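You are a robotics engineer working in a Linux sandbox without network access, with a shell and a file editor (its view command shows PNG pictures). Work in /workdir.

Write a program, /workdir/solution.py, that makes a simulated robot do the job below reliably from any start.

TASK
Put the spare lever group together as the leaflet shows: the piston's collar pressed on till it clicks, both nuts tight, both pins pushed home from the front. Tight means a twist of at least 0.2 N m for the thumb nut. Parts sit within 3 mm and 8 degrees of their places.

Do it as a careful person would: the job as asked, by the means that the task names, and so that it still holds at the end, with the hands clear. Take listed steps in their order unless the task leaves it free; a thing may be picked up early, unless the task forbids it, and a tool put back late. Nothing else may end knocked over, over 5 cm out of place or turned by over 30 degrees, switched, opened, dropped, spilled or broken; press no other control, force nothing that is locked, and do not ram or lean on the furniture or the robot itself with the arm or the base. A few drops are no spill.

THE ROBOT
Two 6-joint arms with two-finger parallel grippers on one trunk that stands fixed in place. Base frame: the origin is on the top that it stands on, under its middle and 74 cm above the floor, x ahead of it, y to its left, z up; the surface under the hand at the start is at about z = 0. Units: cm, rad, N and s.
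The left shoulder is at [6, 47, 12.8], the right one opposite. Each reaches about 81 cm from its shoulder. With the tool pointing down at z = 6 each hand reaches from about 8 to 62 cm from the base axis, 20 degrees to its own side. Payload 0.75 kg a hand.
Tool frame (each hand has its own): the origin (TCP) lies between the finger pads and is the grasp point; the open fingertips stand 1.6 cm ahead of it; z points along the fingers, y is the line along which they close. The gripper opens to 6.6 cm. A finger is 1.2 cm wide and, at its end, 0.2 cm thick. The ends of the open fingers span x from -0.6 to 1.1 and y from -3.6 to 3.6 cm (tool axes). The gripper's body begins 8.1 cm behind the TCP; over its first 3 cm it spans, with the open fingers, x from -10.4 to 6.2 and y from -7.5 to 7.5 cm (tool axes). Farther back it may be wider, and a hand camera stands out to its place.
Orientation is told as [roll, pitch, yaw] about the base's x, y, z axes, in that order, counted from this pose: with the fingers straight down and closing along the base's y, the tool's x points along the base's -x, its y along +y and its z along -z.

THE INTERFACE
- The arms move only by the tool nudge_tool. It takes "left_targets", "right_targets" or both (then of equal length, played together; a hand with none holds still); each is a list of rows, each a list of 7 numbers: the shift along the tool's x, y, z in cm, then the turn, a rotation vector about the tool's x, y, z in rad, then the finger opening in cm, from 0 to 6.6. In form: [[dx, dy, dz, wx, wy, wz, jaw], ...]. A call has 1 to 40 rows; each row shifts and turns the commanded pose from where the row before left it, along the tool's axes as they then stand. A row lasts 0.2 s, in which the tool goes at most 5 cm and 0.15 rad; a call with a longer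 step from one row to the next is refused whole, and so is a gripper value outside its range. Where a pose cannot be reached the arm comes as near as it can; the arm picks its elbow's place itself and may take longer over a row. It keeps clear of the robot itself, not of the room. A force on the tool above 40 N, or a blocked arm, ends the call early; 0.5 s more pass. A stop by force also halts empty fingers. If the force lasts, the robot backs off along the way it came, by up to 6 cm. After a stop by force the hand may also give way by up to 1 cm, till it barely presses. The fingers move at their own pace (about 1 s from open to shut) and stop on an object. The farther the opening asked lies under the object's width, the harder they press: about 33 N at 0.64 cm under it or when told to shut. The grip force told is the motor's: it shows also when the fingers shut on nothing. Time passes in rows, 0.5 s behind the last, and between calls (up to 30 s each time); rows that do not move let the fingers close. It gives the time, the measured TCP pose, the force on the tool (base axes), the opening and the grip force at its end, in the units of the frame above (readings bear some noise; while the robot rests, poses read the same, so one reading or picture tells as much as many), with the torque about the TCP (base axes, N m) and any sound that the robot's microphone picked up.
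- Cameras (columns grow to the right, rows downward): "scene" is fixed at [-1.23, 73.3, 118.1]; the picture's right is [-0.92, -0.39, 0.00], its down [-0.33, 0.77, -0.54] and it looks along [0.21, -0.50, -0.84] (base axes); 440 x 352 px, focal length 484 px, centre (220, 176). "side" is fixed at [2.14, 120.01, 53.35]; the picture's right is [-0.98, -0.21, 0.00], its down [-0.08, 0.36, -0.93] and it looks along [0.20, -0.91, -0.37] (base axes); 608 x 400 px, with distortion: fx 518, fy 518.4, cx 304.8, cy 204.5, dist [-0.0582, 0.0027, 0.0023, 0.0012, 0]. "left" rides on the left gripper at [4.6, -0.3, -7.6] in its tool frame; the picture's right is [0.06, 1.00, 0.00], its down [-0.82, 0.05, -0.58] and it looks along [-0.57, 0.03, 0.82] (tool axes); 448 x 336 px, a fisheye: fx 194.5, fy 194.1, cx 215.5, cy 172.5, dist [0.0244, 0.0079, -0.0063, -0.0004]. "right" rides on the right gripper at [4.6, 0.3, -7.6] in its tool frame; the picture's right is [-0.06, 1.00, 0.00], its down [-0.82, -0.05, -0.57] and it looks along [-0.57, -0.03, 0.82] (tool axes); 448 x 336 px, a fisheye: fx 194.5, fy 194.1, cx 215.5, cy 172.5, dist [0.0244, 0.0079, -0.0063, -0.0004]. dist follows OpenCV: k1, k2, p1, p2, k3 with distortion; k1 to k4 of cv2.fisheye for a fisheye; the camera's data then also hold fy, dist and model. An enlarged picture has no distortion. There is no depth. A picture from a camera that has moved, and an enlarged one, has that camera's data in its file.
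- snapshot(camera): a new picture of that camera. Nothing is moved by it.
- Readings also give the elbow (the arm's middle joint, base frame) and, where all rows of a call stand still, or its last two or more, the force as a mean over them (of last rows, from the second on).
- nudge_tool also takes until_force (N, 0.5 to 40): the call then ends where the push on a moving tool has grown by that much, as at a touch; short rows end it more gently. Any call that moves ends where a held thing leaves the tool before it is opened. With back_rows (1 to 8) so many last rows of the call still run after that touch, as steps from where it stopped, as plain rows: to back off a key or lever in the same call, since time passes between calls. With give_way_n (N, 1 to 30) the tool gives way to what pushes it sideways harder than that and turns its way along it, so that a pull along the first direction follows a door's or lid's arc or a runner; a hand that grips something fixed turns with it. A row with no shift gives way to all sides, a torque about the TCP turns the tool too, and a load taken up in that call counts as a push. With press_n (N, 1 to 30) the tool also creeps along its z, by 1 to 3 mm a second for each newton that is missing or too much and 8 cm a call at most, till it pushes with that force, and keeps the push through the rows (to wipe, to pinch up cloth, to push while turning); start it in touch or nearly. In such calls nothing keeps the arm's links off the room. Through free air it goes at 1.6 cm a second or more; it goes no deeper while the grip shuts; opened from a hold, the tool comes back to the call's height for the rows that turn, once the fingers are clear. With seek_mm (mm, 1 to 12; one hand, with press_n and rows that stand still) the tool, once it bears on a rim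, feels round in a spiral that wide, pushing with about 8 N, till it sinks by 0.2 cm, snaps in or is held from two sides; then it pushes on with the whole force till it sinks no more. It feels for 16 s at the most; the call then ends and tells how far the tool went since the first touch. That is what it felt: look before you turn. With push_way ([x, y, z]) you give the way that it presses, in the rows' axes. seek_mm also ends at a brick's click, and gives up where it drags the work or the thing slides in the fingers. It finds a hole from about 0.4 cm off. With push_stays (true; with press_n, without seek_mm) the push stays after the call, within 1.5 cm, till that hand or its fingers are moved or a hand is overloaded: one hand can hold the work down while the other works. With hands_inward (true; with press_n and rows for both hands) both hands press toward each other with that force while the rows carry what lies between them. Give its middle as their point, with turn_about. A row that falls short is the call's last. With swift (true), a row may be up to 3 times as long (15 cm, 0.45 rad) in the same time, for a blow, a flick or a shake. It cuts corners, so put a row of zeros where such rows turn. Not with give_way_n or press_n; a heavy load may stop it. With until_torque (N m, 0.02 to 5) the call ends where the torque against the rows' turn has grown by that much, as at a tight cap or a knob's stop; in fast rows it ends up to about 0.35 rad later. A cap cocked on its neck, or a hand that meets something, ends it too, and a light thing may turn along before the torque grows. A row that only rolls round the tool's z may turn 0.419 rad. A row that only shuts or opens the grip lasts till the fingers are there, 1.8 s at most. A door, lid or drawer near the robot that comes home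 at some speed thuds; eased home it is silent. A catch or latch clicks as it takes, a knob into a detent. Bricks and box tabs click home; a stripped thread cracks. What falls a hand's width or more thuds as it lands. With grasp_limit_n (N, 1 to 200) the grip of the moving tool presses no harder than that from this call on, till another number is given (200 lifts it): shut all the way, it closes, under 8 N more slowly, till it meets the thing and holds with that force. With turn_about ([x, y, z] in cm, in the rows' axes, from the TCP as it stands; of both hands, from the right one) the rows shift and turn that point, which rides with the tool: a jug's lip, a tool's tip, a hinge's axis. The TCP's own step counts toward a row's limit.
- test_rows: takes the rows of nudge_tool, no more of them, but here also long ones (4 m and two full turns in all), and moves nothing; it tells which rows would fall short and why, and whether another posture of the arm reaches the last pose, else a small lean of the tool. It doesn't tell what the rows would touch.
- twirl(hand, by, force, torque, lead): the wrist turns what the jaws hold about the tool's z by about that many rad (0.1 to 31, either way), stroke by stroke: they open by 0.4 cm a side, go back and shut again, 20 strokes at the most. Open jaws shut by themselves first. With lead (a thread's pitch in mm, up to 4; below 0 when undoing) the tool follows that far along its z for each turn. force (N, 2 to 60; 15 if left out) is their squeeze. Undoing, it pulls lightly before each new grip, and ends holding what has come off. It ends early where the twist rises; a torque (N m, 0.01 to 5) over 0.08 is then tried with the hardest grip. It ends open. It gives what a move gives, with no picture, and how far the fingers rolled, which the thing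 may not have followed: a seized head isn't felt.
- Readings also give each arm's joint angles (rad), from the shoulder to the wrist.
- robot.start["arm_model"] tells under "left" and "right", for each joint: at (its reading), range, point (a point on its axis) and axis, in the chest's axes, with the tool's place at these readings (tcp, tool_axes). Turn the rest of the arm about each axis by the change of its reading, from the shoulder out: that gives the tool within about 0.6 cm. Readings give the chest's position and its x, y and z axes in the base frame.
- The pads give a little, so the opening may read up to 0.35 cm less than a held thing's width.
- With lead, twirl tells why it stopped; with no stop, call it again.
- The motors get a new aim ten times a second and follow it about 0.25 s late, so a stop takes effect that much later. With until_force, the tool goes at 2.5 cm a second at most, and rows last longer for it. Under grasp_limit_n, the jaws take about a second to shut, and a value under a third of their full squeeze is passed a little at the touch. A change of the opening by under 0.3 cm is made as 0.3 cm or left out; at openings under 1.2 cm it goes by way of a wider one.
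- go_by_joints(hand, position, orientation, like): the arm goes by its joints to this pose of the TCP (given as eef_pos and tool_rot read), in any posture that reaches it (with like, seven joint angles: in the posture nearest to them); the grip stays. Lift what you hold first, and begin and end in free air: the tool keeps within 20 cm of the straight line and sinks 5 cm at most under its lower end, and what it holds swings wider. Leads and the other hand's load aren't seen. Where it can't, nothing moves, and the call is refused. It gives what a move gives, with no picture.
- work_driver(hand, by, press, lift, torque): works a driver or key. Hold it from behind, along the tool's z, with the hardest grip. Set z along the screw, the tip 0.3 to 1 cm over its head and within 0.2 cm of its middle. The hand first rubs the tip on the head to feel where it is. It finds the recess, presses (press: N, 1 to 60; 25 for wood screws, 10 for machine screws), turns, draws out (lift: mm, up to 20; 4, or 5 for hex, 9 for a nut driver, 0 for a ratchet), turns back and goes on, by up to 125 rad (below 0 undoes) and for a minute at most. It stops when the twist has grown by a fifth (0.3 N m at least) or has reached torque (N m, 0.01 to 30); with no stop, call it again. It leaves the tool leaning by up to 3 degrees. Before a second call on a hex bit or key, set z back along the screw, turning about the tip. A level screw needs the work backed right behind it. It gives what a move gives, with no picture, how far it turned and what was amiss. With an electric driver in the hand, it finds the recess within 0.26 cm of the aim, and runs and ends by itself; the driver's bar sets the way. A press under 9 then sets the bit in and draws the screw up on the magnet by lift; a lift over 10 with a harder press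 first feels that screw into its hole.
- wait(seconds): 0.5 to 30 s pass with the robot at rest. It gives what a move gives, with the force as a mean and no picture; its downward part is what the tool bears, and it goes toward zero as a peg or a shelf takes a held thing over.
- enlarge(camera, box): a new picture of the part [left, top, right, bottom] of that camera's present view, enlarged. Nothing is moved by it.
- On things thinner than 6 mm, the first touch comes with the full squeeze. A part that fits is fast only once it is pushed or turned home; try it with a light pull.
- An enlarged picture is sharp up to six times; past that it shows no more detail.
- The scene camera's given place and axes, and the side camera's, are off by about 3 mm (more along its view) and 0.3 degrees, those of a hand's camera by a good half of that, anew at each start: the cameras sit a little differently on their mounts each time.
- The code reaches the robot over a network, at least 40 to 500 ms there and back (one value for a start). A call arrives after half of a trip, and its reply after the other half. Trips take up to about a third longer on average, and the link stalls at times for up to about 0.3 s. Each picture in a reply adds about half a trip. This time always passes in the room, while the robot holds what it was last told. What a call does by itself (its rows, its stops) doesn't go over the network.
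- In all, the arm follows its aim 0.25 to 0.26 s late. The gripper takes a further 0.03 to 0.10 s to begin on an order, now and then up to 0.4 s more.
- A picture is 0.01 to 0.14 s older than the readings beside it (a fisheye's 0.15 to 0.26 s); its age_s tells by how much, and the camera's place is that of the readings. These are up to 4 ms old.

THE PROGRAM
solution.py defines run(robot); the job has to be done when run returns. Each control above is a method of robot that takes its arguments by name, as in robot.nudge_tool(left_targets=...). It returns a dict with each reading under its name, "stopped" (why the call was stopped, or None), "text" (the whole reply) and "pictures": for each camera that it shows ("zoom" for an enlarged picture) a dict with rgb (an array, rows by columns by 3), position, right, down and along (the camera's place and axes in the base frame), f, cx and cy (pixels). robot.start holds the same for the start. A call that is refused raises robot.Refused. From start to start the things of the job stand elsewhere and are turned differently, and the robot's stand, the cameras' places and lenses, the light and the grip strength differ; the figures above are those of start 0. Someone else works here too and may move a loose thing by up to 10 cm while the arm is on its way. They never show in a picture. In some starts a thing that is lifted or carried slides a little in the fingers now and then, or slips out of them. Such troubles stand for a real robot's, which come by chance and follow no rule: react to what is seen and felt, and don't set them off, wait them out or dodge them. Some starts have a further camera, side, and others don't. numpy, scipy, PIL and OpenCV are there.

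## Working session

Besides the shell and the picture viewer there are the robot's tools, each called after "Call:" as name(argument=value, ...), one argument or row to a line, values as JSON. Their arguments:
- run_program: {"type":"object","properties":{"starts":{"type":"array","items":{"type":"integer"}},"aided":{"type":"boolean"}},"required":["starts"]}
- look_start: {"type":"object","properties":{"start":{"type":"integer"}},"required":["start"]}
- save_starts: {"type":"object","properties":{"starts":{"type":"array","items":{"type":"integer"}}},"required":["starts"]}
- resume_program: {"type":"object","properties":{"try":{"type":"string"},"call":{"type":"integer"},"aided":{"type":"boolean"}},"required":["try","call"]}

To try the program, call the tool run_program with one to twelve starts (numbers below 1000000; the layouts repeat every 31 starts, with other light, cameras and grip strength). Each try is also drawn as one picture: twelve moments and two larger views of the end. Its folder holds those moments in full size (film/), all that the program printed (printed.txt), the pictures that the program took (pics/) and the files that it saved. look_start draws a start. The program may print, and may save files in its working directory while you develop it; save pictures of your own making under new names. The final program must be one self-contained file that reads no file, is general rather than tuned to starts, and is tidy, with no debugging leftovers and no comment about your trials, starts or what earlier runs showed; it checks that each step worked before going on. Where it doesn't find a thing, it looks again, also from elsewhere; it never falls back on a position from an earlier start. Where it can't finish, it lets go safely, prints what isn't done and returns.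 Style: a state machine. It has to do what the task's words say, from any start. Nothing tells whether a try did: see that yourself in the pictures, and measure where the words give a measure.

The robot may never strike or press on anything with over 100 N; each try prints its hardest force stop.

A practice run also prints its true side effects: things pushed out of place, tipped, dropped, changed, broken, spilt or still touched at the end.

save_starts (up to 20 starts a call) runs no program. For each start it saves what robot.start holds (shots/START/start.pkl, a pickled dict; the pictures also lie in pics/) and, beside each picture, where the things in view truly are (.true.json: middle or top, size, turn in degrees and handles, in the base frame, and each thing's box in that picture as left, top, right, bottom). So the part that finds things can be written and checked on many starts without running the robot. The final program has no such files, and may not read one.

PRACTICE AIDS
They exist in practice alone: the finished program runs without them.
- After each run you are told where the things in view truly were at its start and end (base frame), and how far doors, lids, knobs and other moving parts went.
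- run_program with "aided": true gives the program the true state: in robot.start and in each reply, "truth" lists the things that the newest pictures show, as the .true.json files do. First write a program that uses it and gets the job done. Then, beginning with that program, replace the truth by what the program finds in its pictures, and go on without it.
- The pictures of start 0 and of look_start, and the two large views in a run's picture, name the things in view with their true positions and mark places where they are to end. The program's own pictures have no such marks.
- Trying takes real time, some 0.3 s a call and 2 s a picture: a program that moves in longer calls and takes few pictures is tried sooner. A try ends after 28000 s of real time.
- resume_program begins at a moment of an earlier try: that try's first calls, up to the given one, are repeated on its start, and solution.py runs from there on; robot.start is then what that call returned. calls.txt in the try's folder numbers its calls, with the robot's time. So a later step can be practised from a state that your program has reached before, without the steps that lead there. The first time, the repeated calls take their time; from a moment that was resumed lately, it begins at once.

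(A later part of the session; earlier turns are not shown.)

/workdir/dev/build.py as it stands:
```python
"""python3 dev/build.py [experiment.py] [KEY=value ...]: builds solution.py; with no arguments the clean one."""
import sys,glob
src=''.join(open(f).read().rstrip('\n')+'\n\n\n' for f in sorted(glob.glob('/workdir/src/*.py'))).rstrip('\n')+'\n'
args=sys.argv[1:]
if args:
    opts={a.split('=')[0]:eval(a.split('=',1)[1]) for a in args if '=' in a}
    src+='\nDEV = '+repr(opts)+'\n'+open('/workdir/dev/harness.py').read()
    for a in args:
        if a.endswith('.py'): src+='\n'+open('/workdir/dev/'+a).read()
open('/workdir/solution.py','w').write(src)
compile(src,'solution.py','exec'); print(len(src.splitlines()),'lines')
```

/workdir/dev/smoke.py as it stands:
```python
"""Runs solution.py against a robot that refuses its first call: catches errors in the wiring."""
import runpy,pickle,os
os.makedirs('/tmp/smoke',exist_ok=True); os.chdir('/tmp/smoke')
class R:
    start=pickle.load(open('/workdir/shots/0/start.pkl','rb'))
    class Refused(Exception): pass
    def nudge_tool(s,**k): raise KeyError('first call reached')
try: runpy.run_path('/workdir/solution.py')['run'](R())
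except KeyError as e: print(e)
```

```bash
cd /workdir && cat src/k_fit.py src/i_find.py
```

```text
# ---------------------------------------------------------------- pressing, screwing and pinning

NUT_SEAT_Z, NUT_GRIP_Z, NUT_JAW = 10.6, 11.4, 3.25
NUT_SINK = 0.125 / (2 * math.pi)  # cm for each rad
PIN_HOME = 0.09
PULL, TRAILS_X = 4.5, 7.0  # how far the group head is pulled, and the point of it that trails behind the post
TIGHT_TWIST, FULL_TWIST, ROLL_FRICTION = 0.2, 0.34, 0.04  # N m


def roll_rows(angle, most):
    count = int(math.ceil(abs(angle) / most))
    return [[0.0] * 5 + [angle / count]] * count


class Strokes:
    """How an arm stands on a nut at the start of each stroke, and how far it can roll from there."""

    def __init__(self, nut, arm, q, span):
        self.nut, self.arm, self.span = nut, arm, span
        self.axes = nut.holder.world()[:3, :3].T @ arm.pose_at(q)[:3, :3]

    def tool(self, height=0.0):
        x, y, z = self.nut.pose[:3, 3]
        ends = np.array([x, y, max(NUT_GRIP_Z, z + 0.45) + height])
        return self.nut.holder.world() @ frame(self.axes, ends - self.axes @ ON_ROLL_AXIS)


class Fitter(Hands):
    """The skills that make the parts fast."""

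    def stand_over(self, thing, grips, height, jaw, near, seat=None):
        """Bring the best-placed empty hand over a seated part; gives the arm, and its pose at a height over the grip."""
        seat, options = seat or thing.berth, []
        out = seat.way()
        for arm, grip in itertools.product(self.arms, grips):
            room = self.room(arm, near, alone=True)
            stand = best_stand(arm, seat.world(), thing.kind, grip, out * height, grip.width + 0.1, room, False)
            if stand:
                options.append((stand.cost + grip.cost, arm, grip, stand))
        if not options:
            raise Trouble(f"no way for a hand to the {thing.kind.name}")
        _, arm, grip, stand = min(options, key=lambda o: o[0])

        def tool(above):
            return seat.world(above) @ stand.turn @ grip.pose

        self.set_jaw(arm, jaw, rows=3)
        self.approach(arm, stand.way[-1])
        self.sight(arm, seat.holder)
        way = way_out(arm, tool(height - 0.1), out * 0.1, arm.width, self.room(arm, near, alone=True)) or stand.way
        self.drive(arm, way[:0:-1], 1.0)
        self.settle(arm, tool(height), way=-out, tolerance=0.2, slack=0.4, tries=3)
        arm.lane = out
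        return arm, tool

    def draw_closer(self, head):
        """Pull the group head a few centimetres toward a shoulder, by the foot of its post."""
        grips = [pinch((POST_X, 0, 4.5), 3.2, lean, depth=0.5) for lean in (-50, -60, -70)]
        arm, tool = self.stand_over(head, grips, 3.0, 3.2, [], Place(head, np.eye(4), 3.0, axis=-EYE[0]))
        post, tail = carry(head.pose, [(POST_X, 0, 0), (TRAILS_X, 0, 0)])
        way = unit((arm.shoulder - post) * (1, 1, 0))

        def pulled(distance):
            return flat(*(post + way * distance)[:2], 0, math.atan2(*(tail - post - way * distance)[1::-1])) @ shift(-POST_X)

        raised = carry(pulled(PULL), HEAD.points) + UP
        if self.room(arm, [head], alone=True).distance(raised).min() < 0.9 or self.ease(arm, tool(0.0), 0.9) > 0.4:
            raise Trouble("no room to pull the group head closer")
        self.play(arm, arm.rows_to_rest())
        self.set_jaw(arm, 0.0, grasp_limit_n=200)
        gone = 0.0
        for _ in range(12):
            if gone < PULL - 0.3 and norm(arm.force) < 30:
                gone += self.shove(arm, way, 0.6) or 0.0
        self.play(arm, arm.rows_to_rest())
        self.set_jaw(arm, 3.2, rows=3)
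        head.put(pulled(gone), spread(0.5, 0.02, 0.003, 0.08))
        self.withdraw(arm, [head])
        self.sight(arm, head)

    def push_down(self, arm, most, limit):
        """Aim up to `most` cm below what the hand meets, till a snap is heard or the force is `limit`, then ease off.

        Gives the tool's pose at its lowest.
        """
        self.snapped, beyond, sunk = False, 0.0, 0.0
        while beyond < most and sunk < 3.0 and norm(arm.force) < limit and not self.snapped:
            step = 0.4 if 0.5 < beyond and norm(arm.force) < limit - 10 else 0.25
            went = self.shove(arm, -UP, step)
            if went is None:
                return arm.world()
            beyond, sunk = max(0.0, beyond + step - went), sunk + went
        deepest = arm.world()
        self.shove(arm, UP, beyond)
        return deepest

    def press_collar(self, collar, piston):
        """Press on the collar's boss with the fingertips on both sides of the rod, till it clicks."""
        pokes = [poke(1.6, 1.8, lean, (lean / 16) ** 2) for lean in range(-30, 31, 5)]
        arm, tool = self.stand_over(collar, pokes, 2.8, 2.6, [collar])
        self.set_jaw(arm, 1.85, rows=4)
        self.look(arm, [piston.holder, piston])
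        self.settle(arm, tool(2.6))
        self.ease(arm, tool(0.5), 0.7)
        self.push_down(arm, 4.5, 37.0)
        clicked = self.snapped
        self.ease(arm, tool(3.0), 1.5)
        self.set_jaw(arm, 2.6, rows=3)
        self.withdraw(arm, [collar])
        if not clicked:
            raise Trouble("the collar has not clicked")

    def press_cover(self, cover, piston):
        """Press the cover down on both sides of the rod; tells how far above its seat it is felt to lie."""
        pokes = [poke(1.0, 5.4, lean, (lean / 16) ** 2) for lean in range(-40, 41, 8)]
        arm, tool = self.stand_over(cover, pokes, 3.0, 5.4, [cover])
        self.look(arm, [cover.holder, piston])
        self.ease(arm, tool(0.0), 0.7)
        height = carry(self.push_down(arm, 1.0, 30.0), PINCH)[2] - carry(tool(0.0), PINCH)[2]
        self.withdraw(arm, [cover, piston])
        return arm, height

    def square_piston(self, piston):
        """Pinch the flat end of the rod, which turns it into line with the post's."""
        grips = [pinch((0, 0, 11.45), 2.4, lean, cost=(lean / 30) ** 2) for lean in (0, 10, -10, 20, -20, 30, -30, -40)]
        arm, tool = self.stand_over(piston, grips, 2.2, 2.4, [piston])
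        self.look(arm, [piston.holder, piston])
        self.settle(arm, tool(2.0), tolerance=0.1)
        self.ease(arm, tool(0.0), 1.0)
        self.settle(arm, tool(0.0), tolerance=0.1, tries=3)
        self.play(arm, arm.rows_to_rest())
        self.set_jaw(arm, 0.0, grasp_limit_n=12.0)
        width = arm.width
        self.set_jaw(arm, 2.4, rows=3, grasp_limit_n=200)
        piston.put(piston.berth.pose, spread(0.04, 0.05, 0.004, 0.02), piston.holder, piston.berth)
        self.withdraw(arm, [piston])
        if not 0.3 < width < 1.0:
            raise Trouble(f"the end of the piston rod is felt {width:.2f} cm wide")

    def gauge_pin(self, arm, pin):
        """How far the head of a pin that is in its holes is seen to stand off the lever."""
        self.belief.loosen(pin, np.diag([0.03, 0.25, 0.06, 0.07, 0.01, 0.07]) ** 2)
        if not self.look(arm, [pin.holder, pin], carry(pin.world(), CUBE * 2.5))[1]:
            self.sight(arm, pin)
        return float((pin.pose - pin.berth.pose)[:3, 3] @ FRONT)

    def push_pin(self, pin):
        """Push a pin on with the shut fingertips, slowly, till its head is seen to lie on the lever."""
        pokes = [poke(1.6, 2.4, lean, cost, HEAD_UP) for lean, cost in PIN_LEANS]
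        arm, tool = self.stand_over(pin, pokes, 1.6, 2.4, [pin])
        out = self.gauge_pin(arm, pin)
        for beyond in (0.05, 0.15, 0.25):
            if out < PIN_HOME:
                break
            self.set_jaw(arm, 0.0, rows=3)
            self.settle(arm, tool(out + 0.6), way=-arm.lane, tolerance=0.12, tries=3)
            self.ease(arm, tool(-beyond), 0.35)
            self.ease(arm, tool(0.6), 0.3)
            self.ease(arm, tool(1.6), 1.0)
            self.set_jaw(arm, 2.4, rows=3)
            out = self.gauge_pin(arm, pin)
        self.withdraw(arm, [pin])
        if out > 2 * PIN_HOME:
            raise Trouble(f"the pin stands {out:.2f} cm out")

    def turning_stand(self, arm, nut):
        """The arm's posture at the start of a stroke on a nut, and the roll that there is room for; or None."""
        spot = carry(nut.holder.world(), (*nut.pose[:2, 3], NUT_GRIP_Z))
        room = self.room(arm, [nut], alone=True)
        tool = frame(rot_z(math.atan2(*(spot - arm.shoulder)[1::-1])) @ DOWNWARD, spot + UP * PINCH[2])
        q = leaned_into_reach(arm, shift(z=1.8) @ tool, spot + UP * 1.8, 0.0)
        q = None if q is None else arm.reach(shift(z=-1.8) @ arm.pose_at(q))
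        if q is None:
            return None
        rolls = np.arange(-2.7, 2.71, 0.05)
        free = [elbow_room(arm, np.r_[q[:5], roll], NUT_JAW, room) > 0.3 for roll in rolls]
        runs = [list(run) for fine, run in itertools.groupby(range(len(rolls)), free.__getitem__) if fine]
        if not runs:
            return None
        run = max(runs, key=lambda r: len(r) - 3 * abs(rolls[r].mean()))
        return np.r_[q[:5], rolls[run[0]]], min(rolls[run[-1]] - rolls[run[0]], 2.0)

    def start_nut(self, arm, place, turn):
        """Press the held nut onto its stud till it is seen to sit on the thread."""
        nut, head = arm.held, place.holder

        def tool(distance):
            return place.world(distance) @ turn @ inv(nut.pose)

        for _ in range(5):
            self.look_at_load(arm, [head])
            self.settle(arm, tool(0.7), nut.pose[:3, 3], tolerance=0.06)
            self.ease(arm, tool(0.0), 0.8, nut.pose[:3, 3])
            for _ in range(2):
                self.shove(arm, -UP, 0.4)
            self.play(arm, arm.rows_to_rest())
            self.belief.loosen(nut, slip(nut.pose, 0.1, 0.04))
            self.look_at_load(arm, [head])
            off = gap(place.world(), nut.world())[:3]
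            if norm(off[:2]) < 0.2 and off[2] < 0.17:
                return
            self.step(arm, tool(0.9), nut.pose[:3, 3], UP, 0.1, 0.4, True)
        raise Trouble("the thumb nut does not start on its stud")

    def grasp_nut(self, nut):
        """Put the open fingers round a nut on its stud, at the start of a stroke."""
        stands = [(arm, *stand) for arm in self.arms for stand in [self.turning_stand(arm, nut)] if stand]
        if not stands:
            raise Trouble("no room to turn the thumb nut")
        strokes = Strokes(nut, *max(stands, key=lambda s: s[2] + 4 * tilt_of(s[0].pose_at(s[1]))))
        arm = strokes.arm
        way = way_out(arm, strokes.tool(), UP * 1.8, NUT_JAW, self.room(arm, [nut], alone=True))
        if way is None:
            raise Trouble("no way for a hand to the thumb nut")
        self.set_jaw(arm, NUT_JAW, rows=2)
        self.approach(arm, way[-1])
        self.watch_nut(strokes)
        self.settle(arm, strokes.tool(1.8), ON_ROLL_AXIS, tolerance=0.12, slack=0.4)
        if self.ease(arm, strokes.tool(), 0.9, ON_ROLL_AXIS) > 0.4:
            raise Trouble("the fingers met something beside the thumb nut")
        return strokes

    def watch_nut(self, strokes):
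        nut = strokes.nut
        self.belief.loosen(nut.holder, spread(0.1, 0, 0, 0.01))
        self.belief.loosen(nut, spread(0, 0.15, 0, 0))
        for thing, fit in zip((nut.holder, nut), self.look(strokes.arm, [nut.holder, nut])):
            if fit is None:
                self.sight(strokes.arm, thing)

    def centre_on_nut(self, strokes):
        for tolerance, slack in ((0.14, 0.25), (0.25, 0.35)):
            self.settle(strokes.arm, strokes.tool(), ON_ROLL_AXIS, tolerance=tolerance, slack=slack, tries=3)

    def run_down(self, strokes):
        """Turn a nut with a light grip, which cannot drag the head, till it is about to meet the cover."""
        arm, nut, span = strokes.arm, strokes.nut, strokes.span
        shut = [row + [0.0] for row in [STILL, *roll_rows(span, 0.4), STILL]]
        stalls = 0
        while nut.pose[2, 3] > NUT_SEAT_Z + 0.13 and stalls < 3:
            before = nut.pose[2, 3]
            count = int(np.clip((before - NUT_SEAT_Z - 0.08) / NUT_SINK / span, 1, 7 / span))
            for _ in range(count):
                self.centre_on_nut(strokes)
                self.play(arm, arm.rows_to_rest() + shut + [STILL] * 2 + roll_rows(-span, 0.4) + [STILL],
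                          grasp_limit_n=6.0 + 5 * stalls)
            self.watch_nut(strokes)
            stalls += before - nut.pose[2, 3] < 0.3 * count * span * NUT_SINK

    def tighten(self, strokes):
        """Turn a nut with the hardest grip till it bears, then pull it up; gives the twist that it took."""
        arm = strokes.arm
        bending = 0.25 * norm(strokes.axes[:2, 2])  # a leaning hand spends this much of its twist on the stud

        def grip():
            self.centre_on_nut(strokes)
            self.play(arm, arm.rows_to_rest() + [STILL + [0.0]], grasp_limit_n=200)
            arm.jaw = 0.0
            return arm.q[5]

        def release(roll):
            arm.aim[5] = arm.reading[5]
            self.set_jaw(arm, NUT_JAW, rows=3)
            self.drive(arm, [np.r_[arm.q[:5], roll]], 2.0)

        for _ in range(int(20 / strokes.span)):
            roll = grip()
            bears = self.attempt(arm, roll_rows(strokes.span, 0.06), until_torque=0.18) and arm.width > 2.0
            release(roll)
            if bears:
                roll, twists = grip(), [0.0]
                while len(twists) < 7 and sum(twists[-2:]) / 2 < FULL_TWIST:
                    self.play(arm, roll_rows(0.1, 0.05) + [STILL] * 2)
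                    twists.append(-float(arm.moment @ arm.world()[:3, 2]) - bending)
                release(roll)
                twist = max(np.convolve(twists, (0.5, 0.5), "valid")) - ROLL_FRICTION
                if twist > TIGHT_TWIST:
                    return twist
            self.watch_nut(strokes)
        raise Trouble("the thumb nut does not come tight")
# ---------------------------------------------------------------- finding the parts

STATIONS = [(0, 20), (5, 38), (30, 44), (48, 46), (75, 28), (40, 26)]  # degrees inward and cm from the shoulder
STATION_HEIGHT = 30.0
ALIKE = (LINER, PISTON, SEAL, SPACER, COLLAR)
BOARD_AREA = grid((-10.5, 10.6, 0.4), (-12, 12.1, 0.4), (BOARD_TOP, 1)).reshape(-1, 3)


def station(arm, inward, radius):
    """A posture for looking down on the table."""
    R = rot_z(-math.copysign(math.radians(inward), arm.shoulder[1]))
    return arm_angles(arm.shoulder, frame(R @ DOWNWARD, np.r_[(arm.shoulder + R[:, 0] * radius)[:2], STATION_HEIGHT]))


class Finder(Cell):
    """The cell with the skill of finding things."""

    def park(self, arm):
        q = station(arm, *STATIONS[0])
        if np.abs(arm.q - q).max() > 0.1:
            self.travel(arm, q)

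    def rate(self, view, kind, pose, taken):
        """How well a part of this kind near this pose explains the view, and its pose in the camera's axes."""
        back = inv(view.pose())
        turn = {0: 0.01, 1: 0.08, 2: 0.8 if kind is PISTON else 0.1}[kind.symmetry] if stands_up(pose) else 0.15
        axes = in_axes(back[:3, :3])
        cov = axes @ spread(0.6, 0.5 if view.camera.holder else 0.1, 0.03, turn) @ axes.T
        riders = [(back @ pose @ t.pose, t.body()) for t in self.things
                  if t.found and isinstance(t.holder, Thing) and t.holder.kind is kind]
        fit = locate(view.picture, kind.body, back @ pose, cov, riders)
        if fit is None or fit.count < 20:
            return 0.0, None
        return fit.score * view.overlap(kind, view.pose() @ fit.pose, taken), fit.pose

    def spot(self, view, thing, rest, holder=None):
        """Look for a thing in this pose of `rest`, on the table or on the board, and check it in an enlarged picture."""
        kind, camera = thing.kind, view.camera
        known = self.solids([holder, *(t for t in self.things if t.lost)])
        taken = view.covered(known, 0)
        spots = carry(holder.world(), BOARD_AREA) if holder else WORK_AREA
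        poses = view.likely_poses(kind, rest, spots, taken, 8 if kind.radius > 10 else 5)
        rated = sorted(((*self.rate(view, kind, pose, taken), pose) for pose in poses), key=lambda r: -r[0])
        for rating, seen, pose in rated[:3]:
            if rating < 0.3:
                break
            rough = view.pose() @ seen
            close = self.view(camera, carry(rough, kind.points))
            taken = close.covered(known, 0)
            turned_round = [rough @ flat(*2 * kind.middle[:2], 0, math.pi)] * (kind.symmetry == 1)
            rating, seen = max((self.rate(close, kind, near, taken) for near in [rough, *turned_round]), key=lambda r: r[0])
            rivals = [k for k in ALIKE if k is not kind and kind in ALIKE]
            in_view = close.sample(close.open, carry(rough, kind.points)).mean()
            if rating > 0.42 and in_view > 0.7 and all(self.rate(close, k, rough, taken)[0] < rating for k in rivals):
                if self.adopt(close, thing, seen, rest, holder):
                    return True
        return False

    def adopt(self, view, thing, seen, rest, holder):
        """Take a pose in the camera's axes, set level on its top, as the place of a thing."""
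        M = view.pose() @ seen
        pose = flat(M[0, 3], M[1, 3], BOARD_TOP if holder else 0.0, yaw_of(M @ inv(rest))) @ rest
        cov = spread(5.0, 0.02, 0.003, 0.3 if thing.kind.symmetry or not stands_up(rest) else 0.01)
        thing.put(inv(holder.world()) @ pose if holder else pose, cov, holder)
        thing.found = bool(self.measure(view.picture, view.camera, thing, 0.45, [seen]))
        return thing.found

    def search_with(self, camera):
        """Look for all that is lost in one new view; gives the view."""
        view = self.view(camera)
        board = next(t for t in self.things if t.kind is BOARD)
        for thing in self.missing():
            kind = thing.kind
            rests = [rest_of(kind)] + ([TIPPED[kind]] if thing.haunts and kind in TIPPED else [])
            if (kind is NUT and not board.found or self.seen_at_haunt(camera, thing)
                    or any(self.spot(view, thing, rest) for rest in rests)):
                continue
            if (kind is NUT or thing.haunts and kind not in (HEAD, BOARD)) and board.found and self.in_sight(camera, board):
                self.spot(self.view(camera, board.points()), thing, rests[0], board)
        return view

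    def seen_at_haunt(self, camera, thing):
        """Look for a lost thing near the places where it is most likely to be."""
        for (pose, holder, berth), doubt in itertools.product(thing.haunts, (0.2, 1.0)):
            thing.put(pose, doubt ** 2 * spread(1.0, 0.3 if holder else 0.05, 0.08 if holder else 0.03, 0.1), holder, berth)
            around = (thing.points()[::5, None] + 1.5 * CUBE).reshape(-1, 3)
            if not thing.lost and self.in_sight(camera, thing) and not self.is_hidden(camera, thing):
                if self.measure(self.picture(camera, around, 60), camera, thing, 0.6):
                    return True
            thing.found = False
        return False

    def sight_tongue(self, camera, piston):
        """Find how the piston is turned, from the flat end of its rod."""
        if not stands_up(piston.world()):
            return
        picture = self.picture(camera, carry(piston.world(), CUBE * 1.4 + (0, 0, 11.6)), 60)
        seen = inv(camera.world()) @ piston.world()
        self.belief.loosen(piston, spread(0, 0, 0, 1.0))
        starts = [seen @ flat(0, 0, 0, a) for a in np.radians(np.arange(-75, 91, 15))]
        if not self.measure(picture, camera, piston, 0.36, starts):
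            piston.put(piston.pose, spread(0.15, 0.03, 0.004, 0.1), piston.holder, piston.berth)

    def in_sight(self, camera, thing):
        uv = camera.lens.project(carry(inv(camera.world()), thing.middle()))
        if camera.holder:
            return abs(uv[0] - camera.lens.centre[0]) < 110 and 20 < uv[1] < camera.lens.centre[1] - 30
        return bool(camera.lens.shows(uv, 10))

    def glance_round(self, camera, most=4):
        """Measure some things that the camera has in sight, the large ones first."""
        near = [t for t in self.things if not t.lost and not t.holder and self.in_sight(camera, t)]
        for thing in near[:most]:
            if self.measure(self.picture(camera, thing.points(), 60), camera, thing, 0.5) and thing.kind is PISTON:
                self.sight_tongue(camera, thing)

    def check_table(self, arm):
        """Make sure from above that the things near the hand still stand where they did."""
        view = self.view(arm.camera)
        near = [t for t in self.things if not (t.lost or t.holder) and norm((t.middle() - arm.world()[:3, 3])[:2]) < 25]
        gone = [thing for thing in near if view.lacks(thing)]
        for thing in gone:
            thing.lose()
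        if gone:
            raise Trouble("not in its place: " + ", ".join(thing.kind.name for thing in gone))

    def missing(self):
        return [t for t in self.things if not t.found]

    def search(self, whole=False):
        """Look for what is lost from more and more places; for the `whole` round, gives all views."""
        views = []
        for camera in [arm.camera for arm in self.arms if not whole] + self.fixed_cameras:
            if whole or self.missing():
                views.append(self.search_with(camera))
        for arm, (index, where) in itertools.product(self.arms, enumerate(STATIONS)):
            if not (whole or self.missing()):
                break
            self.park(self.other(arm))
            if self.route(arm, station(arm, *where)) is not None:
                self.travel(arm, station(arm, *where))
                self.glance_round(arm.camera)
                views += [self.search_with(camera) for camera in [arm.camera] + self.fixed_cameras[:1] * (index % 2 == 0)]
        return views

    def survey(self):
        """Find the parts, learn how the arms and cameras stand, and map what else is on the table."""
        for arm in self.arms:
            self.park(arm)
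            for width in (1.2, 3.0, JAW_MAX):
                self.set_jaw(arm, width, rows=4)
                self.measure_fingers(arm)
        views = self.search(whole=True)
        self.clutter = Clutter(views, self.stands() + self.solids())
```

```bash
cd /workdir && cat src/i_cell.py src/h_moves.py src/g_plan.py
```

```text
# ---------------------------------------------------------------- the robot and its table

STILL = [0.0] * 6
BODY_MARGIN = 3.3  # the robot keeps its hands about this far from its own body


class Trouble(Exception):
    """A step did not go as meant."""


class Cell:
    """The robot with what is known of the things before it: moving, looking and gripping."""

    def __init__(self, robot):
        self.robot, self.belief = robot, Belief()
        self.arms = [Arm(name, robot.start, self.belief) for name in ("left", "right")]
        self.fixed_cameras = [Camera(self.belief, name, data) for name, data in robot.start["pictures"].items()
                              if name not in ("left", "right")]
        self.things, self.clutter, self.snapped = [], Unsurveyed, False

    def add(self, kind):
        self.things.append(Thing(self.belief, kind))
        return self.things[-1]

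    def other(self, arm):
        return self.arms[arm is self.arms[0]]

    def stands(self, margin=0.0):
        """The parts of the robot that stay where they are."""
        solids = [column(4.7 + margin, 0, 6), column(3.3 + margin, 6, 24)]
        for arm in self.arms:
            at = shift(*arm.shoulder[:2])
            solids += [column(10.5, 0, 0.9, at=at), column(6.5 + margin, 0, 8, at=at), column(5 + margin, 8, 18, at=at)]
        return solids

    def solids(self, without=()):
        """The solids of the things; one that is lost may still be where it was."""
        return [s for t in self.things if t.placed and t not in without for s in t.solids()]

    def room(self, arm, without=(), alone=False):
        """All that the arm has to keep clear of; `alone` takes the other arm to be out of the way."""
        others = [] if alone else self.other(arm).solids()
        return Room(self.stands(BODY_MARGIN) + self.solids([*without, arm.held]) + others, self.clutter)

    # moving

    def note(self, reply):
        for arm in self.arms:
            arm.read(reply)
        heard = " ".join(line for line in reply["text"].splitlines() if line.startswith("heard"))
        self.snapped |= "snap" in heard or "click" in heard
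        return reply

    def attempt(self, arm, rows, **options):
        """Play rows, with the jaw as it is where they do not set it; tells why the robot stopped, if it did."""
        for first in range(0, len(rows), 40):
            targets = [(row + [arm.jaw])[:7] for row in rows[first:first + 40]]
            reply = self.note(self.robot.nudge_tool(**{arm.name + "_targets": targets}, **options))
            if reply["stopped"]:
                arm.forget_aim()
                return reply["stopped"]
            if "out of reach" in reply["text"]:
                arm.lose_aim()
                return "fell short"
        return ""

    def play(self, arm, rows, **options):
        stopped = self.attempt(arm, rows, **options)
        if stopped:
            raise Trouble(f"the {arm.name} arm {stopped}")

    def drive(self, arm, postures, speed, free=True):
        """Move through postures at `speed` cm a row; unless the way is `free`, a shortfall is taken as a touch."""
        before = arm.q
        self.play(arm, arm.rows_through(postures, speed) + [STILL])
        far, short = np.abs(arm.q - before).max(), gap(arm.world(), arm.pose_at(postures[-1]))
        if norm(short[:3]) > 3.0 or norm(short[3:]) > 0.15:
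            arm.lose_aim()
            raise Trouble(f"the {arm.name} arm did not get there")
        if free or norm(short[:3]) < 0.35:
            arm.book(far, free)
        self.belief.loosen(arm, np.eye(6) * 1e-6 * min(1.0, far / 0.5 + 0.01))

    def load_of(self, arm):
        return carry(arm.held.pose, arm.held.kind.points) if arm.held else NO_LOAD

    def route(self, arm, goal):
        return route(arm, goal, max(arm.width, arm.jaw), self.room(arm), self.load_of(arm))

    def travel(self, arm, goal, on_top=None):
        """Go to a posture in free air; `on_top` is called before the way down."""
        legs = self.route(arm, goal)
        if legs is None:
            raise Trouble(f"no free way for the {arm.name} arm")
        for postures, speed, then in zip(legs, (3.2, 2.5), (on_top, None)):
            postures = [b for a, b in zip([arm.q, *postures], postures) if np.abs(b - a).max() > 0.01]
            if postures:
                self.drive(arm, postures, speed)
            if then:
                then(arm)

    def miss(self, arm, goal, point, way):
        """How far `point` (in the tool's frame) is off its goal across and along `way`, and the turn that is left."""
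        here = arm.world()
        off = carry(goal, point) - carry(here, point)
        return norm(off - way * (off @ way)), float(off @ way), norm(gap(here, goal)[3:])

    def step(self, arm, goal, point, way, along, speed, free):
        q = arm.reach(goal, 1.0)
        if q is None:
            raise Trouble(f"out of the {arm.name} arm's reach")
        if np.abs(q - arm.q).max() < 0.05:
            q = arm.step_toward(goal, point, way, along)
        self.drive(arm, [q], speed, free)

    def settle(self, arm, goal, point=PINCH, way=-UP, tolerance=0.08, slack=0.2, tries=5, speed=0.6):
        """Correct the tool's pose till `point` is within `tolerance` of its goal, and within `slack` along `way`."""
        for _ in range(tries):
            across, along, turn = self.miss(arm, goal, point, way)
            if across < tolerance and abs(along) < slack and turn < 0.012 + 0.05 * tolerance:
                break
            self.step(arm, goal, point, way, 0.6 * slack, speed, True)

    def ease(self, arm, goal, step, point=PINCH):
        """Go straight to a pose in corrected steps, unless something holds the tool back; tells how far is left."""
        first, last = arm.world() @ shift(*point), goal @ shift(*point)
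        line = last[:3, 3] - first[:3, 3]
        way, count = unit(line), max(1, int(math.ceil(norm(line) / step - 0.2)))
        for done in range(1, count + 3):
            pose = blend(first, last, min(1.0, done / count)) @ shift(*-np.array(point))
            self.step(arm, pose, point, way, 0.07, 0.35, False)
            short = self.miss(arm, pose, point, way)[1]
            if short > 0.45 or done >= count and short < 0.12:
                break
        return self.miss(arm, goal, point, way)[1]

    def shove(self, arm, way, distance):
        """Move the arm's aim straight on, whatever holds the tool; tells how far the tool went, or None if it was stopped."""
        before, aim = carry(arm.world(), PINCH), arm.pose_at(arm.aim + arm.offsets)
        goal = arm_angles(arm.shoulder, shift(*way * distance) @ aim) - arm.offsets
        rows = rows_between([arm.pose_at(q) for q in np.linspace(arm.aim, goal, int(abs(distance) / 0.2) + 2)])
        arm.aim = goal
        stopped = self.attempt(arm, rows + [STILL] * 3)
        return None if stopped else float((carry(arm.world(), PINCH) - before) @ way)

    def set_jaw(self, arm, width, rows=1, **options):
        arm.jaw = float(np.clip(width, 0, JAW_MAX))
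        self.play(arm, [STILL] * rows, **options)

    # looking

    def picture(self, camera, points=None, least=90):
        """A new picture; enlarged round these points, if there are any."""
        if points is None:
            return Picture(self.robot.snapshot(camera=camera.name)["pictures"][camera.name])
        lens = camera.lens
        uv = lens.project(carry(inv(camera.world()), points))
        low, high = uv.min(0) - 8, uv.max(0) + 8
        grow = np.maximum(least - (high - low), 0) / 2
        limits = ((lens.centre - (130, 170), lens.centre + (130, 110)) if lens.lens == "fisheye"
                  else ((0, 0), (lens.width, lens.height)))
        low = np.clip(low - grow, np.maximum(limits[0], 0), np.subtract(limits[1], least))
        high = np.clip(high + grow, low + least, limits[1])
        return Picture(self.robot.enlarge(camera=camera.name, box=[int(v) for v in (*low, *high)])["pictures"]["zoom"])

    def view(self, camera, points=None):
        picture = self.picture(camera, points, 60)
        arms = [s for arm in self.arms if arm is not camera.holder for s in arm.solids()]
        return View(picture, camera, self.stands() + arms)

    def blockers(self, camera, thing):
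        """What may hide a part of this thing from the camera, in the camera's axes."""
        back = inv(camera.world())
        found = []
        if camera.holder:
            found.append((inv(camera.pose), finger_body(camera.holder.width)))
        aim = carry(back, thing.middle())
        for other in self.things:
            spot = carry(back, other.middle())
            apart = math.acos(np.clip(unit(aim) @ unit(spot), -1, 1))
            sizes = sum(math.asin(min(1.0, t.kind.radius / norm(p))) for t, p in ((thing, aim), (other, spot)))
            if other is not thing and not other.lost and apart < sizes + 0.05:
                found.append((back @ other.world(), other.body()))
        return found

    def is_hidden(self, camera, thing):
        """Whether other things hide nearly all of this one from the camera."""
        seen, whole = (len(edge_samples(camera.lens, thing.body(), inv(camera.world()) @ thing.world(), blockers, 3)[0])
                       for blockers in (self.blockers(camera, thing), ()))
        return seen < 0.2 * whole

    def measure(self, picture, camera, thing, least=0.36, starts=()):
        """Fit a thing to the picture near where it is believed to be, and learn from that; None if it isn't there."""
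        expected, blockers = self.belief.expect(camera, thing, thing.kind.radius), self.blockers(camera, thing)
        fits = ([refine(picture, thing.body(), start, *expected[:2], blockers) for start in starts]
                or [locate(picture, thing.body(), *expected[:2], blockers)])
        fit = max(filter(None, fits), key=lambda f: f.score, default=None)
        if fit is None or fit.count < 20 or fit.score < least:
            return None
        off = gap(expected[0], fit.pose)
        if off @ np.linalg.solve(expected[1], off) > 40:
            return None
        self.belief.learn(expected, fit)
        return fit

    def measure_fingers(self, arm):
        """Learn how the camera sits on the hand from where it sees the fingertips."""
        tips = carry(arm.world(), [(x, y * (arm.width / 2 + 1.5), z) for x, z in ((-1.5, 0), (1.5, 1.6)) for y in (1, -1)])
        picture = self.picture(arm.camera, tips)
        expected = self.belief.expect(arm.camera, arm.fingers, 4.0)
        fit = locate(picture, finger_body(arm.width), *expected[:2])
        if fit and fit.score > 0.55:
            self.belief.learn(expected, fit)


# ---------------------------------------------------------------- planning to move a part

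RELAY_COST, RELAY_AREA = 2.0, np.array([18.0, 0.0])


class Place:
    """Where a part is to rest: a pose on `holder`, or on the table if there is none.

    The part comes along `axis` from `back` cm away and is let go `drop` cm before it is there.
    `gates` are the distances on that way at which it meets an opening.
    """

    def __init__(self, holder, pose, back, drop=0.05, gates=(), axis=UP):
        self.holder, self.pose, self.back, self.drop, self.gates, self.axis = holder, pose, back, drop, gates, axis

    def way(self):
        return self.holder.world()[:3, :3] @ self.axis if self.holder else self.axis

    def world(self, distance=0.0):
        return shift(*self.way() * distance) @ (self.holder.world() @ self.pose if self.holder else self.pose)

    def has_entered(self, pose):
        """Whether a part at this pose is past the first gate."""
        off = (pose - self.world())[:3, 3]
        along = off @ self.way()
        return bool(self.gates) and along < self.gates[0] - 0.3 and norm(off - along * self.way()) < 0.8


class Move:
    """An arm and a grip to bring a part to a place, with how the arm stands to take it."""

    def __init__(self, arm, grip, place, take, cost):
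        self.arm, self.grip, self.place, self.take, self.cost = arm, grip, place, take, cost


def wide_for(grip):
    return min(grip.width + 1.4, JAW_MAX)


def loose_for(width):
    return min(width + (1.4 if width < 2 else 0.8), JAW_MAX)


def way_off(kind, pose, grip, berth):
    """The straight way by which a part is taken up; the open fingers come by it too."""
    if berth:
        return berth.way() * max(1.0, float((berth.world(berth.back) - pose)[:3, 3] @ berth.way()))
    ends = carry(pose @ grip.pose, PINCH)[2]
    return UP * max(1.0, carry(pose, kind.points)[:, 2].max() - ends + 0.7)


def stand_to_take(arm, kind, pose, grip, room, berth, limit):
    return best_stand(arm, pose, kind, grip, way_off(kind, pose, grip, berth), wide_for(grip), room, True, limit)


def stand_to_leave(arm, kind, place, grip, room, limit, drop, slack=0.0):
    back = place.way() * (place.back - drop)
    return best_stand(arm, place.world(drop), kind, grip, back, loose_for(grip.width), room, True, limit, slack)


def stand_with_load(arm, place, room, limit):
    """The stand for leaving the held part as it lies in the fingers, or None; and how far before its place to let go."""
    best, drop = None, place.drop
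    for sooner in (0.0, 0.2, 0.45):
        stand = stand_to_leave(arm, arm.held.kind, place, Grip(inv(arm.held.pose), arm.width, 0), room,
                               best.cost - 2.0 if best else limit, place.drop + sooner, 0.6)
        if stand:
            best, drop = stand, place.drop + sooner
    return best, drop


def best_move(kind, pose, berth, place, rooms, shunned, limit=9.0):
    """The best way for one of the arms in `rooms` to bring a part from `pose` to its place; None if there is none.

    Grips like those of the `shunned` moves cost more.
    """
    best = None
    for grip, (arm, room) in itertools.product(sorted(grips_for(kind, pose), key=lambda g: g.cost), rooms.items()):
        cost = grip.cost + sum(move.arm is arm and norm(gap(move.grip.pose, grip.pose)[3:]) < 0.2 for move in shunned)
        left = (best.cost if best else limit) - cost
        leave = left > 0 and stand_to_leave(arm, kind, place, grip, room, left, place.drop)
        take = leave and stand_to_take(arm, kind, pose, grip, room, berth, left - leave.cost)
        if take:
            best = Move(arm, grip, place, take, cost + take.cost + leave.cost)
    return best


def free_spots(kind, rest, room, toward):
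    """Places on the table for a part in this pose of `rest`, the roomiest and nearest to `toward` first."""
    yaws = np.arange(8 if kind is LEVER or not stands_up(rest) else 4 if kind.symmetry else 1) * math.pi / 4
    above = Room([], table=False)
    above.back, above.size, above.clutter = room.back, room.size, room.clutter
    rated = []
    for x, y, yaw in itertools.product(np.arange(8, 48, 2.5), np.arange(-30, 31, 2.5), yaws):
        pose = flat(x, y, 0, yaw) @ rest
        free = above.distance(carry(pose, kind.points[::4]), 6.0).min()
        if free > 2.0:
            rated.append((0.08 * norm(pose[:2, 3] - toward) + 0.25 * (6.0 - free) ** 1.5, pose))
    return [Place(None, pose, 1.5) for _, pose in sorted(rated, key=lambda r: r[0])]


def unlike(spots, count):
    """The first few of these spots that differ much from each other."""
    picked = []
    for spot in spots:
        if len(picked) < count and all(norm(gap(spot.pose, other.pose) * (1, 1, 1, 8, 8, 8)) > 6 for other in picked):
            picked.append(spot)
    return picked


def first_move(thing, place, rooms, shunned):
    """The move that brings a thing to its place, or else to a spot on the table from which that can be done.

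    A tipped part that cannot be set upright from where it lies is first laid down with its top toward the shoulder.
    """
    kind, pose, room = thing.kind, thing.world(), next(iter(rooms.values()))
    best = best_move(kind, pose, thing.berth, place, rooms, shunned)
    cost = best.cost if best else math.inf
    if cost < 3.0:
        return best
    tipped = kind in TIPPED and not stands_up(pose)
    for count, spot in enumerate(unlike(free_spots(kind, rest_of(kind), room, RELAY_AREA), 8 if tipped else 24)):
        if count < 4 or best is None:
            first = best_move(kind, pose, thing.berth, spot, rooms, shunned, min(9.0, cost - RELAY_COST))
            left = first and min(9.0, cost - RELAY_COST - first.cost)
            second = first and best_move(kind, spot.pose, None, place, rooms, shunned, left)
            if second:
                best, cost = first, first.cost + second.cost + RELAY_COST
    for spot in unlike(free_spots(kind, TIPPED[kind], room, RELAY_AREA), 40) if tipped and best is None else ():
        facing = {arm: rooms[arm] for arm in rooms if unit(arm.shoulder - spot.pose[:3, 3]) @ spot.pose[:3, 2] > 0.75}
        best = best or best_move(kind, pose, None, spot, facing, shunned)
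    return best
# ---------------------------------------------------------------- grips

class Grip:
    """The tool's pose in a part's frame, the part's width there, and how much this grip is to be avoided."""

    def __init__(self, pose, width, cost):
        self.pose, self.width, self.cost = pose, width, cost


def pinch(point, width, lean, azimuth=0.0, depth=0.0, cost=0.0, at=np.eye(4), ends=PINCH):
    """A grip from above, leaning about the line along which the fingers close; their ends go `depth` past `point`."""
    R = rot_z(azimuth) @ DOWNWARD @ rot_y(math.radians(lean))
    return Grip(at @ frame(R, point + R @ (depth * UP - ends)), width, cost)


def poke(z, width, lean, cost, at=np.eye(4)):
    """A pose of the fingers in which the lower corners of their ends bear on a face at height z."""
    return pinch((0, 0, z), width, lean, cost=cost, at=at, ends=PINCH - (0.45 * np.clip(lean / 10, -1, 1), 0, 0))


ON_ROLL_AXIS = PINCH * (0, 0, 1)
USUAL_LEANS = (0, 8, -8, 16, -16, 24, -24, 32, -32, -40)
HEAD_UP = frame(rot_x(math.pi))  # a pin's frame, turned over
PIN_LEANS = [(sign * lean, ((lean - 50) / 40) ** 2 + tip_hidden)
             for lean in (75, 65, 55, 45, 30, 15) for sign, tip_hidden in ((-1, 0), (1, 0.7))]


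def grips_for(kind, pose):
    """The grips for a part of this kind that lies at this pose."""
    def upright(z, width, leans=USUAL_LEANS, x=0.0, y=0.0, cost=0.0, depth=0.0, **more):
        return [pinch((x, y, z + (0 if depth else 0.45 * abs(math.sin(math.radians(lean))))), width, lean, depth=depth,
                      cost=cost + (lean / 30) ** 2, **more) for lean in leans]

    if kind in TIPPED and not stands_up(pose):
        z, width, depth = (3.4, 5.43, 0.9) if kind is LINER else (4.3, 1.6, 0.6)
        return [pinch((0, 0, z), width, sign * lean, math.pi / 2, depth, ((lean - 45) / 50) ** 2)
                for lean in range(30, 121, 10) for sign in (1, -1)]
    if kind is LINER:
        return upright(6.25, 6.0, depth=1.1)
    if kind is PISTON:
        return upright(11.45, 0.8) + [g for a in range(12) for g in upright(9.6, 1.6, azimuth=a * math.pi / 12, cost=0.6)]
    if kind in (SEAL, SPACER):
        return upright(0.25, 2 * kind.high[0])
    if kind is COLLAR:
        return upright(0.7, 2.7)
    if kind is NUT:
        return upright(0.6, 2.6, ends=ON_ROLL_AXIS)
    if kind is COVER:
        return [g for y in np.arange(-3.5, 3.6, 0.5) for g in upright(
            0.25, 5.8, range(-45, 36, 5), y=y, azimuth=math.pi / 2, cost=(y / 2) ** 2)]
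    if kind is LEVER:
        return [g for a in (0, math.pi) for g in upright(-0.3, 1.68, x=1.7, azimuth=a)]
    return [pinch((0, 0, 0.95), 1.38, lean, depth=0.35, cost=cost, at=HEAD_UP) for lean, cost in PIN_LEANS]


def turns_of(kind, count=24):
    """The turns about its z that leave a part as it is."""
    return [flat(0, 0, 0, a) for a in np.linspace(0, 2 * math.pi, kind.symmetry or count, endpoint=False)]


# ---------------------------------------------------------------- postures and ways

FINGER_ROOM = np.tile(np.minimum(0.25 * (PINCH[2] - FINGER_SKIN[:, 2]), 1.2) + 0.1, 2)
LINK_RADIUS, FREE_AIR, TRAVEL_HEIGHTS = 4.5, 1.8, (17.5, 20.5, 24.0, 28.5)
NO_LOAD = np.zeros((0, 3))
BETWEEN_FINGERS = PINCH - np.outer(np.arange(0, 8, 1.5), UP)


def posture_cost(arm, q):
    """Low for postures far from the arm's limits, above all from a straight elbow, with the forearm little rolled."""
    near = np.r_[np.minimum(q - JOINT_LOW, JOINT_HIGH - q) / (0.3, 0.2, 0.3, 0.3, 0.3, 0.4),
                 (SHOULDER_LIFTS - arm.burden(q)) / 12]
    straight = max(0.0, 1.0 + ELBOW_SET - q[2])
    return float((np.maximum(1 - near, 0) ** 2).sum() + 14 * straight ** 2 + 0.03 * q[5] ** 2 + 0.2 * q[3] ** 2)


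def link_clearance(arm, links, room):
    away = np.linalg.norm(links[:, :2] - arm.shoulder[:2], axis=1) > 18
    return room.distance(links[away], 10.0).min() - LINK_RADIUS if away.any() else 5.0


def elbow_room(arm, q, width, room, own=None):
    """The least share of the room that each part of the hand would like; `own` is the thing between the fingers."""
    fingers, palm, links = arm.outline_at(q, width)
    shares = [(room.distance(fingers, 2.0) / FINGER_ROOM).min(), room.distance(palm, 3.0).min() / 2.5,
              link_clearance(arm, links, room) / 2.5]
    return min(shares + ([own.distance(palm, 1.5).min() / 1.0] if own else []))


def clearance(arm, q, width, room, load):
    fingers, palm, links = arm.outline_at(q, width)
    points = np.vstack([fingers[::3], palm, carry(arm.pose_at(q), np.vstack([load, BETWEEN_FINGERS]))])
    return min(room.distance(points).min(), link_clearance(arm, links, room) + 1.0)


def leaned_into_reach(arm, tool, pivot, bend=0.62):
    """The posture for a pose, with the hand leaning about `pivot` if it has to, to reach it or to keep the elbow's `bend`."""
    axis = unit(np.cross(pivot - arm.shoulder, UP)) * np.sign(norm((pivot - arm.shoulder)[:2]) - 32)
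    for lean in np.radians(np.arange(0, 39, 1.5)):
        q = arm.reach(shift(*pivot) @ frame(rot(axis * lean)) @ shift(*-pivot) @ tool)
        if q is not None and q[2] > ELBOW_SET + bend:
            return q
    return None


def way_out(arm, tool, back, width, room, load=NO_LOAD, rise=0.0):
    """Postures from a pose out into free air: straight by `back`, then up by `rise` at least. None if there is no way."""
    way = [arm.reach(shift(*back * t) @ tool, 0.8) for t in np.linspace(0, 1, int(norm(back) / 1.5) + 2)]
    if any(q is None for q in way):
        return None
    tool = shift(*back) @ tool
    hanging = carry(tool, np.vstack([load, PINCH]))
    pivot = np.r_[carry(tool, PINCH)[:2], hanging[:, 2].min()]
    for height in np.arange(1.5, 26, 1.5):
        q = leaned_into_reach(arm, shift(z=height) @ tool, pivot + UP * height)
        if q is None or elbow_room(arm, q, width, room) < 0.15:
            return None
        way.append(q)
        if height >= rise and clearance(arm, q, width, room, load) >= FREE_AIR:
            return way
    return None


class Stand:
    """How an arm stands to hold a part at some pose: the part's turn, the way out from there, and the cost."""

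    def __init__(self, turn, way, cost):
        self.turn, self.way, self.cost = turn, way, cost


def best_stand(arm, pose, kind, grip, back, width, room, loaded, limit=9.0, slack=0.0):
    """The best way to hold a part of this kind at `pose` with this grip, or None."""
    options = []
    for turn in turns_of(kind):
        q, drawn_back = (arm.reach(shift(*back * t) @ pose @ turn @ grip.pose, slack) for t in (0, 1))
        if q is not None and drawn_back is not None:
            options.append((max(posture_cost(arm, q), posture_cost(arm, drawn_back)), q, turn))
    own = Room(posed(pose, kind.solids), table=False)
    load = carry(inv(grip.pose), kind.points) if loaded else NO_LOAD
    options.sort(key=lambda o: o[0])
    rated = []
    for _ in range(6):
        while options and options[0][0] < min([limit] + [r[0] for r in rated]):
            cost, q, turn = options.pop(0)
            share = elbow_room(arm, q, width, room, own)
            if share > 0.15:
                rated.append((cost + 4 * max(0.0, 1 - share) ** 2 + 20 * max(0.0, 0.27 - share), turn))
        rated.sort(key=lambda r: r[0])
        if not rated or rated[0][0] >= limit:
            break
        cost, turn = rated.pop(0)
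        way = way_out(arm, pose @ turn @ grip.pose, back, width, room, load)
        if way and any(way_up(arm, way[-1], width, room, load, height, 1.8) for height in TRAVEL_HEIGHTS[1:3]):
            return Stand(turn, way, cost)
    return None


def lowest(arm, q, load):
    return carry(arm.pose_at(q), np.vstack([load, PINCH]))[:, 2].min()


def lifted(arm, q, load, height):
    """The posture with the hand straight above, leaning if it has to, and all that hangs above `height`."""
    tool, rise = arm.pose_at(q), height - lowest(arm, q, load)
    above = leaned_into_reach(arm, shift(z=rise) @ tool, carry(tool, PINCH) + UP * rise) if rise > 0 else q
    return swung_up(arm, q, load, height) if above is None or np.abs(above - q).max() > 1.0 else above


def swung_up(arm, q, load, height):
    """The posture with the arm swung up about the shoulder till all that hangs is above `height`."""
    q = q.copy()
    while lowest(arm, q, load) < height and q[1] > JOINT_LOW[1] + 0.3:
        q[1] -= 0.03
        q[4] = min(q[4] + 0.03, max(q[4], JOINT_HIGH[4] - 0.05))
        if q[1] + q[2] > 2.2:
            q[2] -= 0.03
            q[4] = min(q[4] + 0.03, JOINT_HIGH[4] - 0.05)
    return q


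def free_way(arm, postures, width, room, load, margin):
    """Whether straight lines in joint space through these postures keep clear by `margin`, or less near the ends."""
    ends = [(arm.pose_at(q)[:3, 3], clearance(arm, q, width, room, load) - 0.4) for q in (postures[0], postures[-1])]
    slack = max(0.3, arm.excess(postures[0]), arm.excess(postures[-1]))
    for a, b in zip(postures, postures[1:]):
        count = int(np.abs((b - a) * (55, 55, 40, 20, 20, 12)).max() / 2.0) + 1
        for t in np.arange(1, count + 1) / count:
            q = a + (b - a) * t
            wanted = min([margin] + [spare + 0.2 * norm(arm.pose_at(q)[:3, 3] - end) for end, spare in ends])
            if arm.excess(q) > slack + 0.01 or clearance(arm, q, width, room, load) < wanted:
                return False
    return True


def way_up(arm, q, width, room, load, height, margin):
    """Postures from `q` in free air up to a height, by a step aside if something overhangs. None if there is no way."""
    def climbs():
        yield [lifted(arm, q, load, height)]
        yield [swung_up(arm, q, load, height)]
        for distance, angle in itertools.product((3, 6, 10), np.arange(8) * math.pi / 4):
            aside = arm.reach(shift(*rot_z(angle)[:, 0] * distance + UP * 1.5) @ arm.pose_at(q))
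            if aside is not None:
                yield [aside, lifted(arm, aside, load, height)]

    for stops in climbs():
        if (arm.excess(stops[-1]) <= max(0.3, arm.excess(q)) and clearance(arm, stops[-1], width, room, load) > margin
                and free_way(arm, [q, *stops], width, room, load, margin)):
            return stops
    return None


def route(arm, goal, width, room, load):
    """The postures up and over the top of what stands on the table, and those down to `goal`; None if there is no way."""
    start = arm.q
    if norm(arm.pose_at(start)[:3, 3] - arm.pose_at(goal)[:3, 3]) < 7 and free_way(arm, [start, goal], width, room, load, 3.0):
        return [], [goal]
    for margin, height in itertools.product((3.0, 1.5), TRAVEL_HEIGHTS):
        up = way_up(arm, start, width, room, load, height, margin)
        down = up and way_up(arm, goal, width, room, load, height, margin)
        for pull in (0, 0.3, 0.6) if down else ():
            drawn = [np.clip(swung_up(arm, q + (0, -pull, pull, 0, 0, 0), load, height), JOINT_LOW, JOINT_HIGH)
                     for q in (up[-1], down[-1]) if pull]
            if free_way(arm, [up[-1], *drawn, down[-1]], width, room, load, margin):
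                return [*up, *drawn, down[-1]], [*down[:-1], goal]
    return None
```

```bash
cd /workdir && python3 dev/build.py x7.py tries=4 && python3 dev/smoke.py 2>&1 | tail -2; ls runs | tail -12; ls runs/049_start13 | grep ck_; grep -a -E "PRINT|CHECKPOINT" runs/049_start13/log.txt | cut -c1-160; grep -a -E "PRINT|CHECKPOINT" runs/049_start15/log.txt | cut -c1-160;  grep -a -E "PRINT|CHECKPOINT" runs/049_start25/log.txt | cut -c1-160
```

```text
2841 lines

calls 0 t 0 real 0 cpu 1
048_start21
048_start22
048_start6
048_start9
049_start13
049_start14
049_start15
049_start21
049_start25
049_start28
049_start29
049_start6
ck_00.pkl
ck_t150.pkl
ck_t285.pkl
ck_t415.pkl
ck_t97.pkl
  89  102.7  CHECKPOINT 00 89
  97  118.4  CHECKPOINT t97 97
  97  118.4  PRINT Trouble while trying to put the liner in: the liner is not where it was
 150  175.5  CHECKPOINT t150 150
 150  175.5  PRINT Trouble while trying to put the liner in: the left arm stopped in row 8 (left hand): the held thing left the tool; the commanded pose is now 
 285  285.0  CHECKPOINT t285 285
 285  285.0  PRINT Trouble while trying to put the liner in: not found: liner
 415  387.4  CHECKPOINT t415 415
 415  387.4  PRINT Trouble while trying to put the liner in: not found: liner
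 417  392.8  PRINT Not done: put the liner in; put the piston in; put the first seal on; put the spacer ring on; put the second seal on; put the collar on; pres
  88   99.3  CHECKPOINT 00 88
 125  158.0  CHECKPOINT 01 125
 160  217.7  CHECKPOINT 02 160
 198  280.6  CHECKPOINT 03 198
 211  301.2  CHECKPOINT t211 211
 211  301.2  PRINT Trouble while trying to put the spacer ring on: the left arm stopped in row 6 (left hand): the held thing left the tool; the commanded pose i
 219  306.0  CHECKPOINT 04 219
 256  369.4  CHECKPOINT 05 256
 290  429.1  CHECKPOINT 06 290
 312  476.6  CHECKPOINT 07 312
 390  622.0  CHECKPOINT 08 390
 425  676.4  CHECKPOINT 09 425
 486  815.6  CHECKPOINT 10 486
 519  867.3  CHECKPOINT 11 519
 568  993.3  CHECKPOINT 12 568
 637 1163.3  CHECKPOINT 13 637
 695 1312.8  CHECKPOINT 14 695
 711 1341.9  CHECKPOINT 15 711
 745 1394.1  CHECKPOINT 16 745
 788 1466.0  CHECKPOINT 17 788
 830 1530.2  CHECKPOINT 18 830
 847 1553.1  CHECKPOINT 19 847
 865 1575.5  CHECKPOINT 20 865
 868 1587.4  PRINT The lever group is put together.
 105  115.4  CHECKPOINT 00 105
 136  157.8  CHECKPOINT 01 136
 202  264.4  CHECKPOINT 02 202
 238  320.0  CHECKPOINT 03 238
 270  363.0  CHECKPOINT 04 270
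 305  420.0  CHECKPOINT 05 305
 349  477.8  CHECKPOINT 06 349
 380  538.1  CHECKPOINT 07 380
 433  629.1  PRINT The cover is not in its place; taking it again.
 442  659.1  CHECKPOINT t442 442
 442  659.1  PRINT Trouble while trying to put the cover on: the cover is not where it was
 463  692.3  CHECKPOINT 08 463
 496  735.9  CHECKPOINT 09 496
 533  820.4  CHECKPOINT 10 533
 565  862.5  CHECKPOINT 11 565
 642 1027.6  CHECKPOINT 12 642
 780 1266.6  CHECKPOINT t780 780
 780 1266.6  PRINT Trouble while trying to tighten a thumb nut: the right arm stopped in row 4 (right hand): the held thing left the tool; the commanded pose is
 807 1307.0  CHECKPOINT 13 807
 887 1493.0  CHECKPOINT 14 887
 901 1512.0  CHECKPOINT 15 901
 931 1557.8  CHECKPOINT 16 931
 981 1626.8  CHECKPOINT 17 981
1026 1698.7  CHECKPOINT t1026 1026
1026 1698.7  PRINT Trouble while trying to put a pin in: the right arm stopped in row 13 (right hand): the arm was blocked (hand on something outside); the comm
1029 1702.3  CHECKPOINT 18 1029
1041 1728.5  CHECKPOINT 19 1041
1051 1750.5  CHECKPOINT t1051 1051
1051 1750.5  PRINT Trouble while trying to push a pin home: the pin is not where it was
1148 1830.6  PRINT Trouble while trying to push a pin home: not found: pin
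1237 1897.6  PRINT Trouble while trying to push a pin home: not found: pin
1329 1968.4  PRINT Trouble while trying to push a pin home: not found: pin
1331 1973.0  PRINT Not done: push a pin home
```

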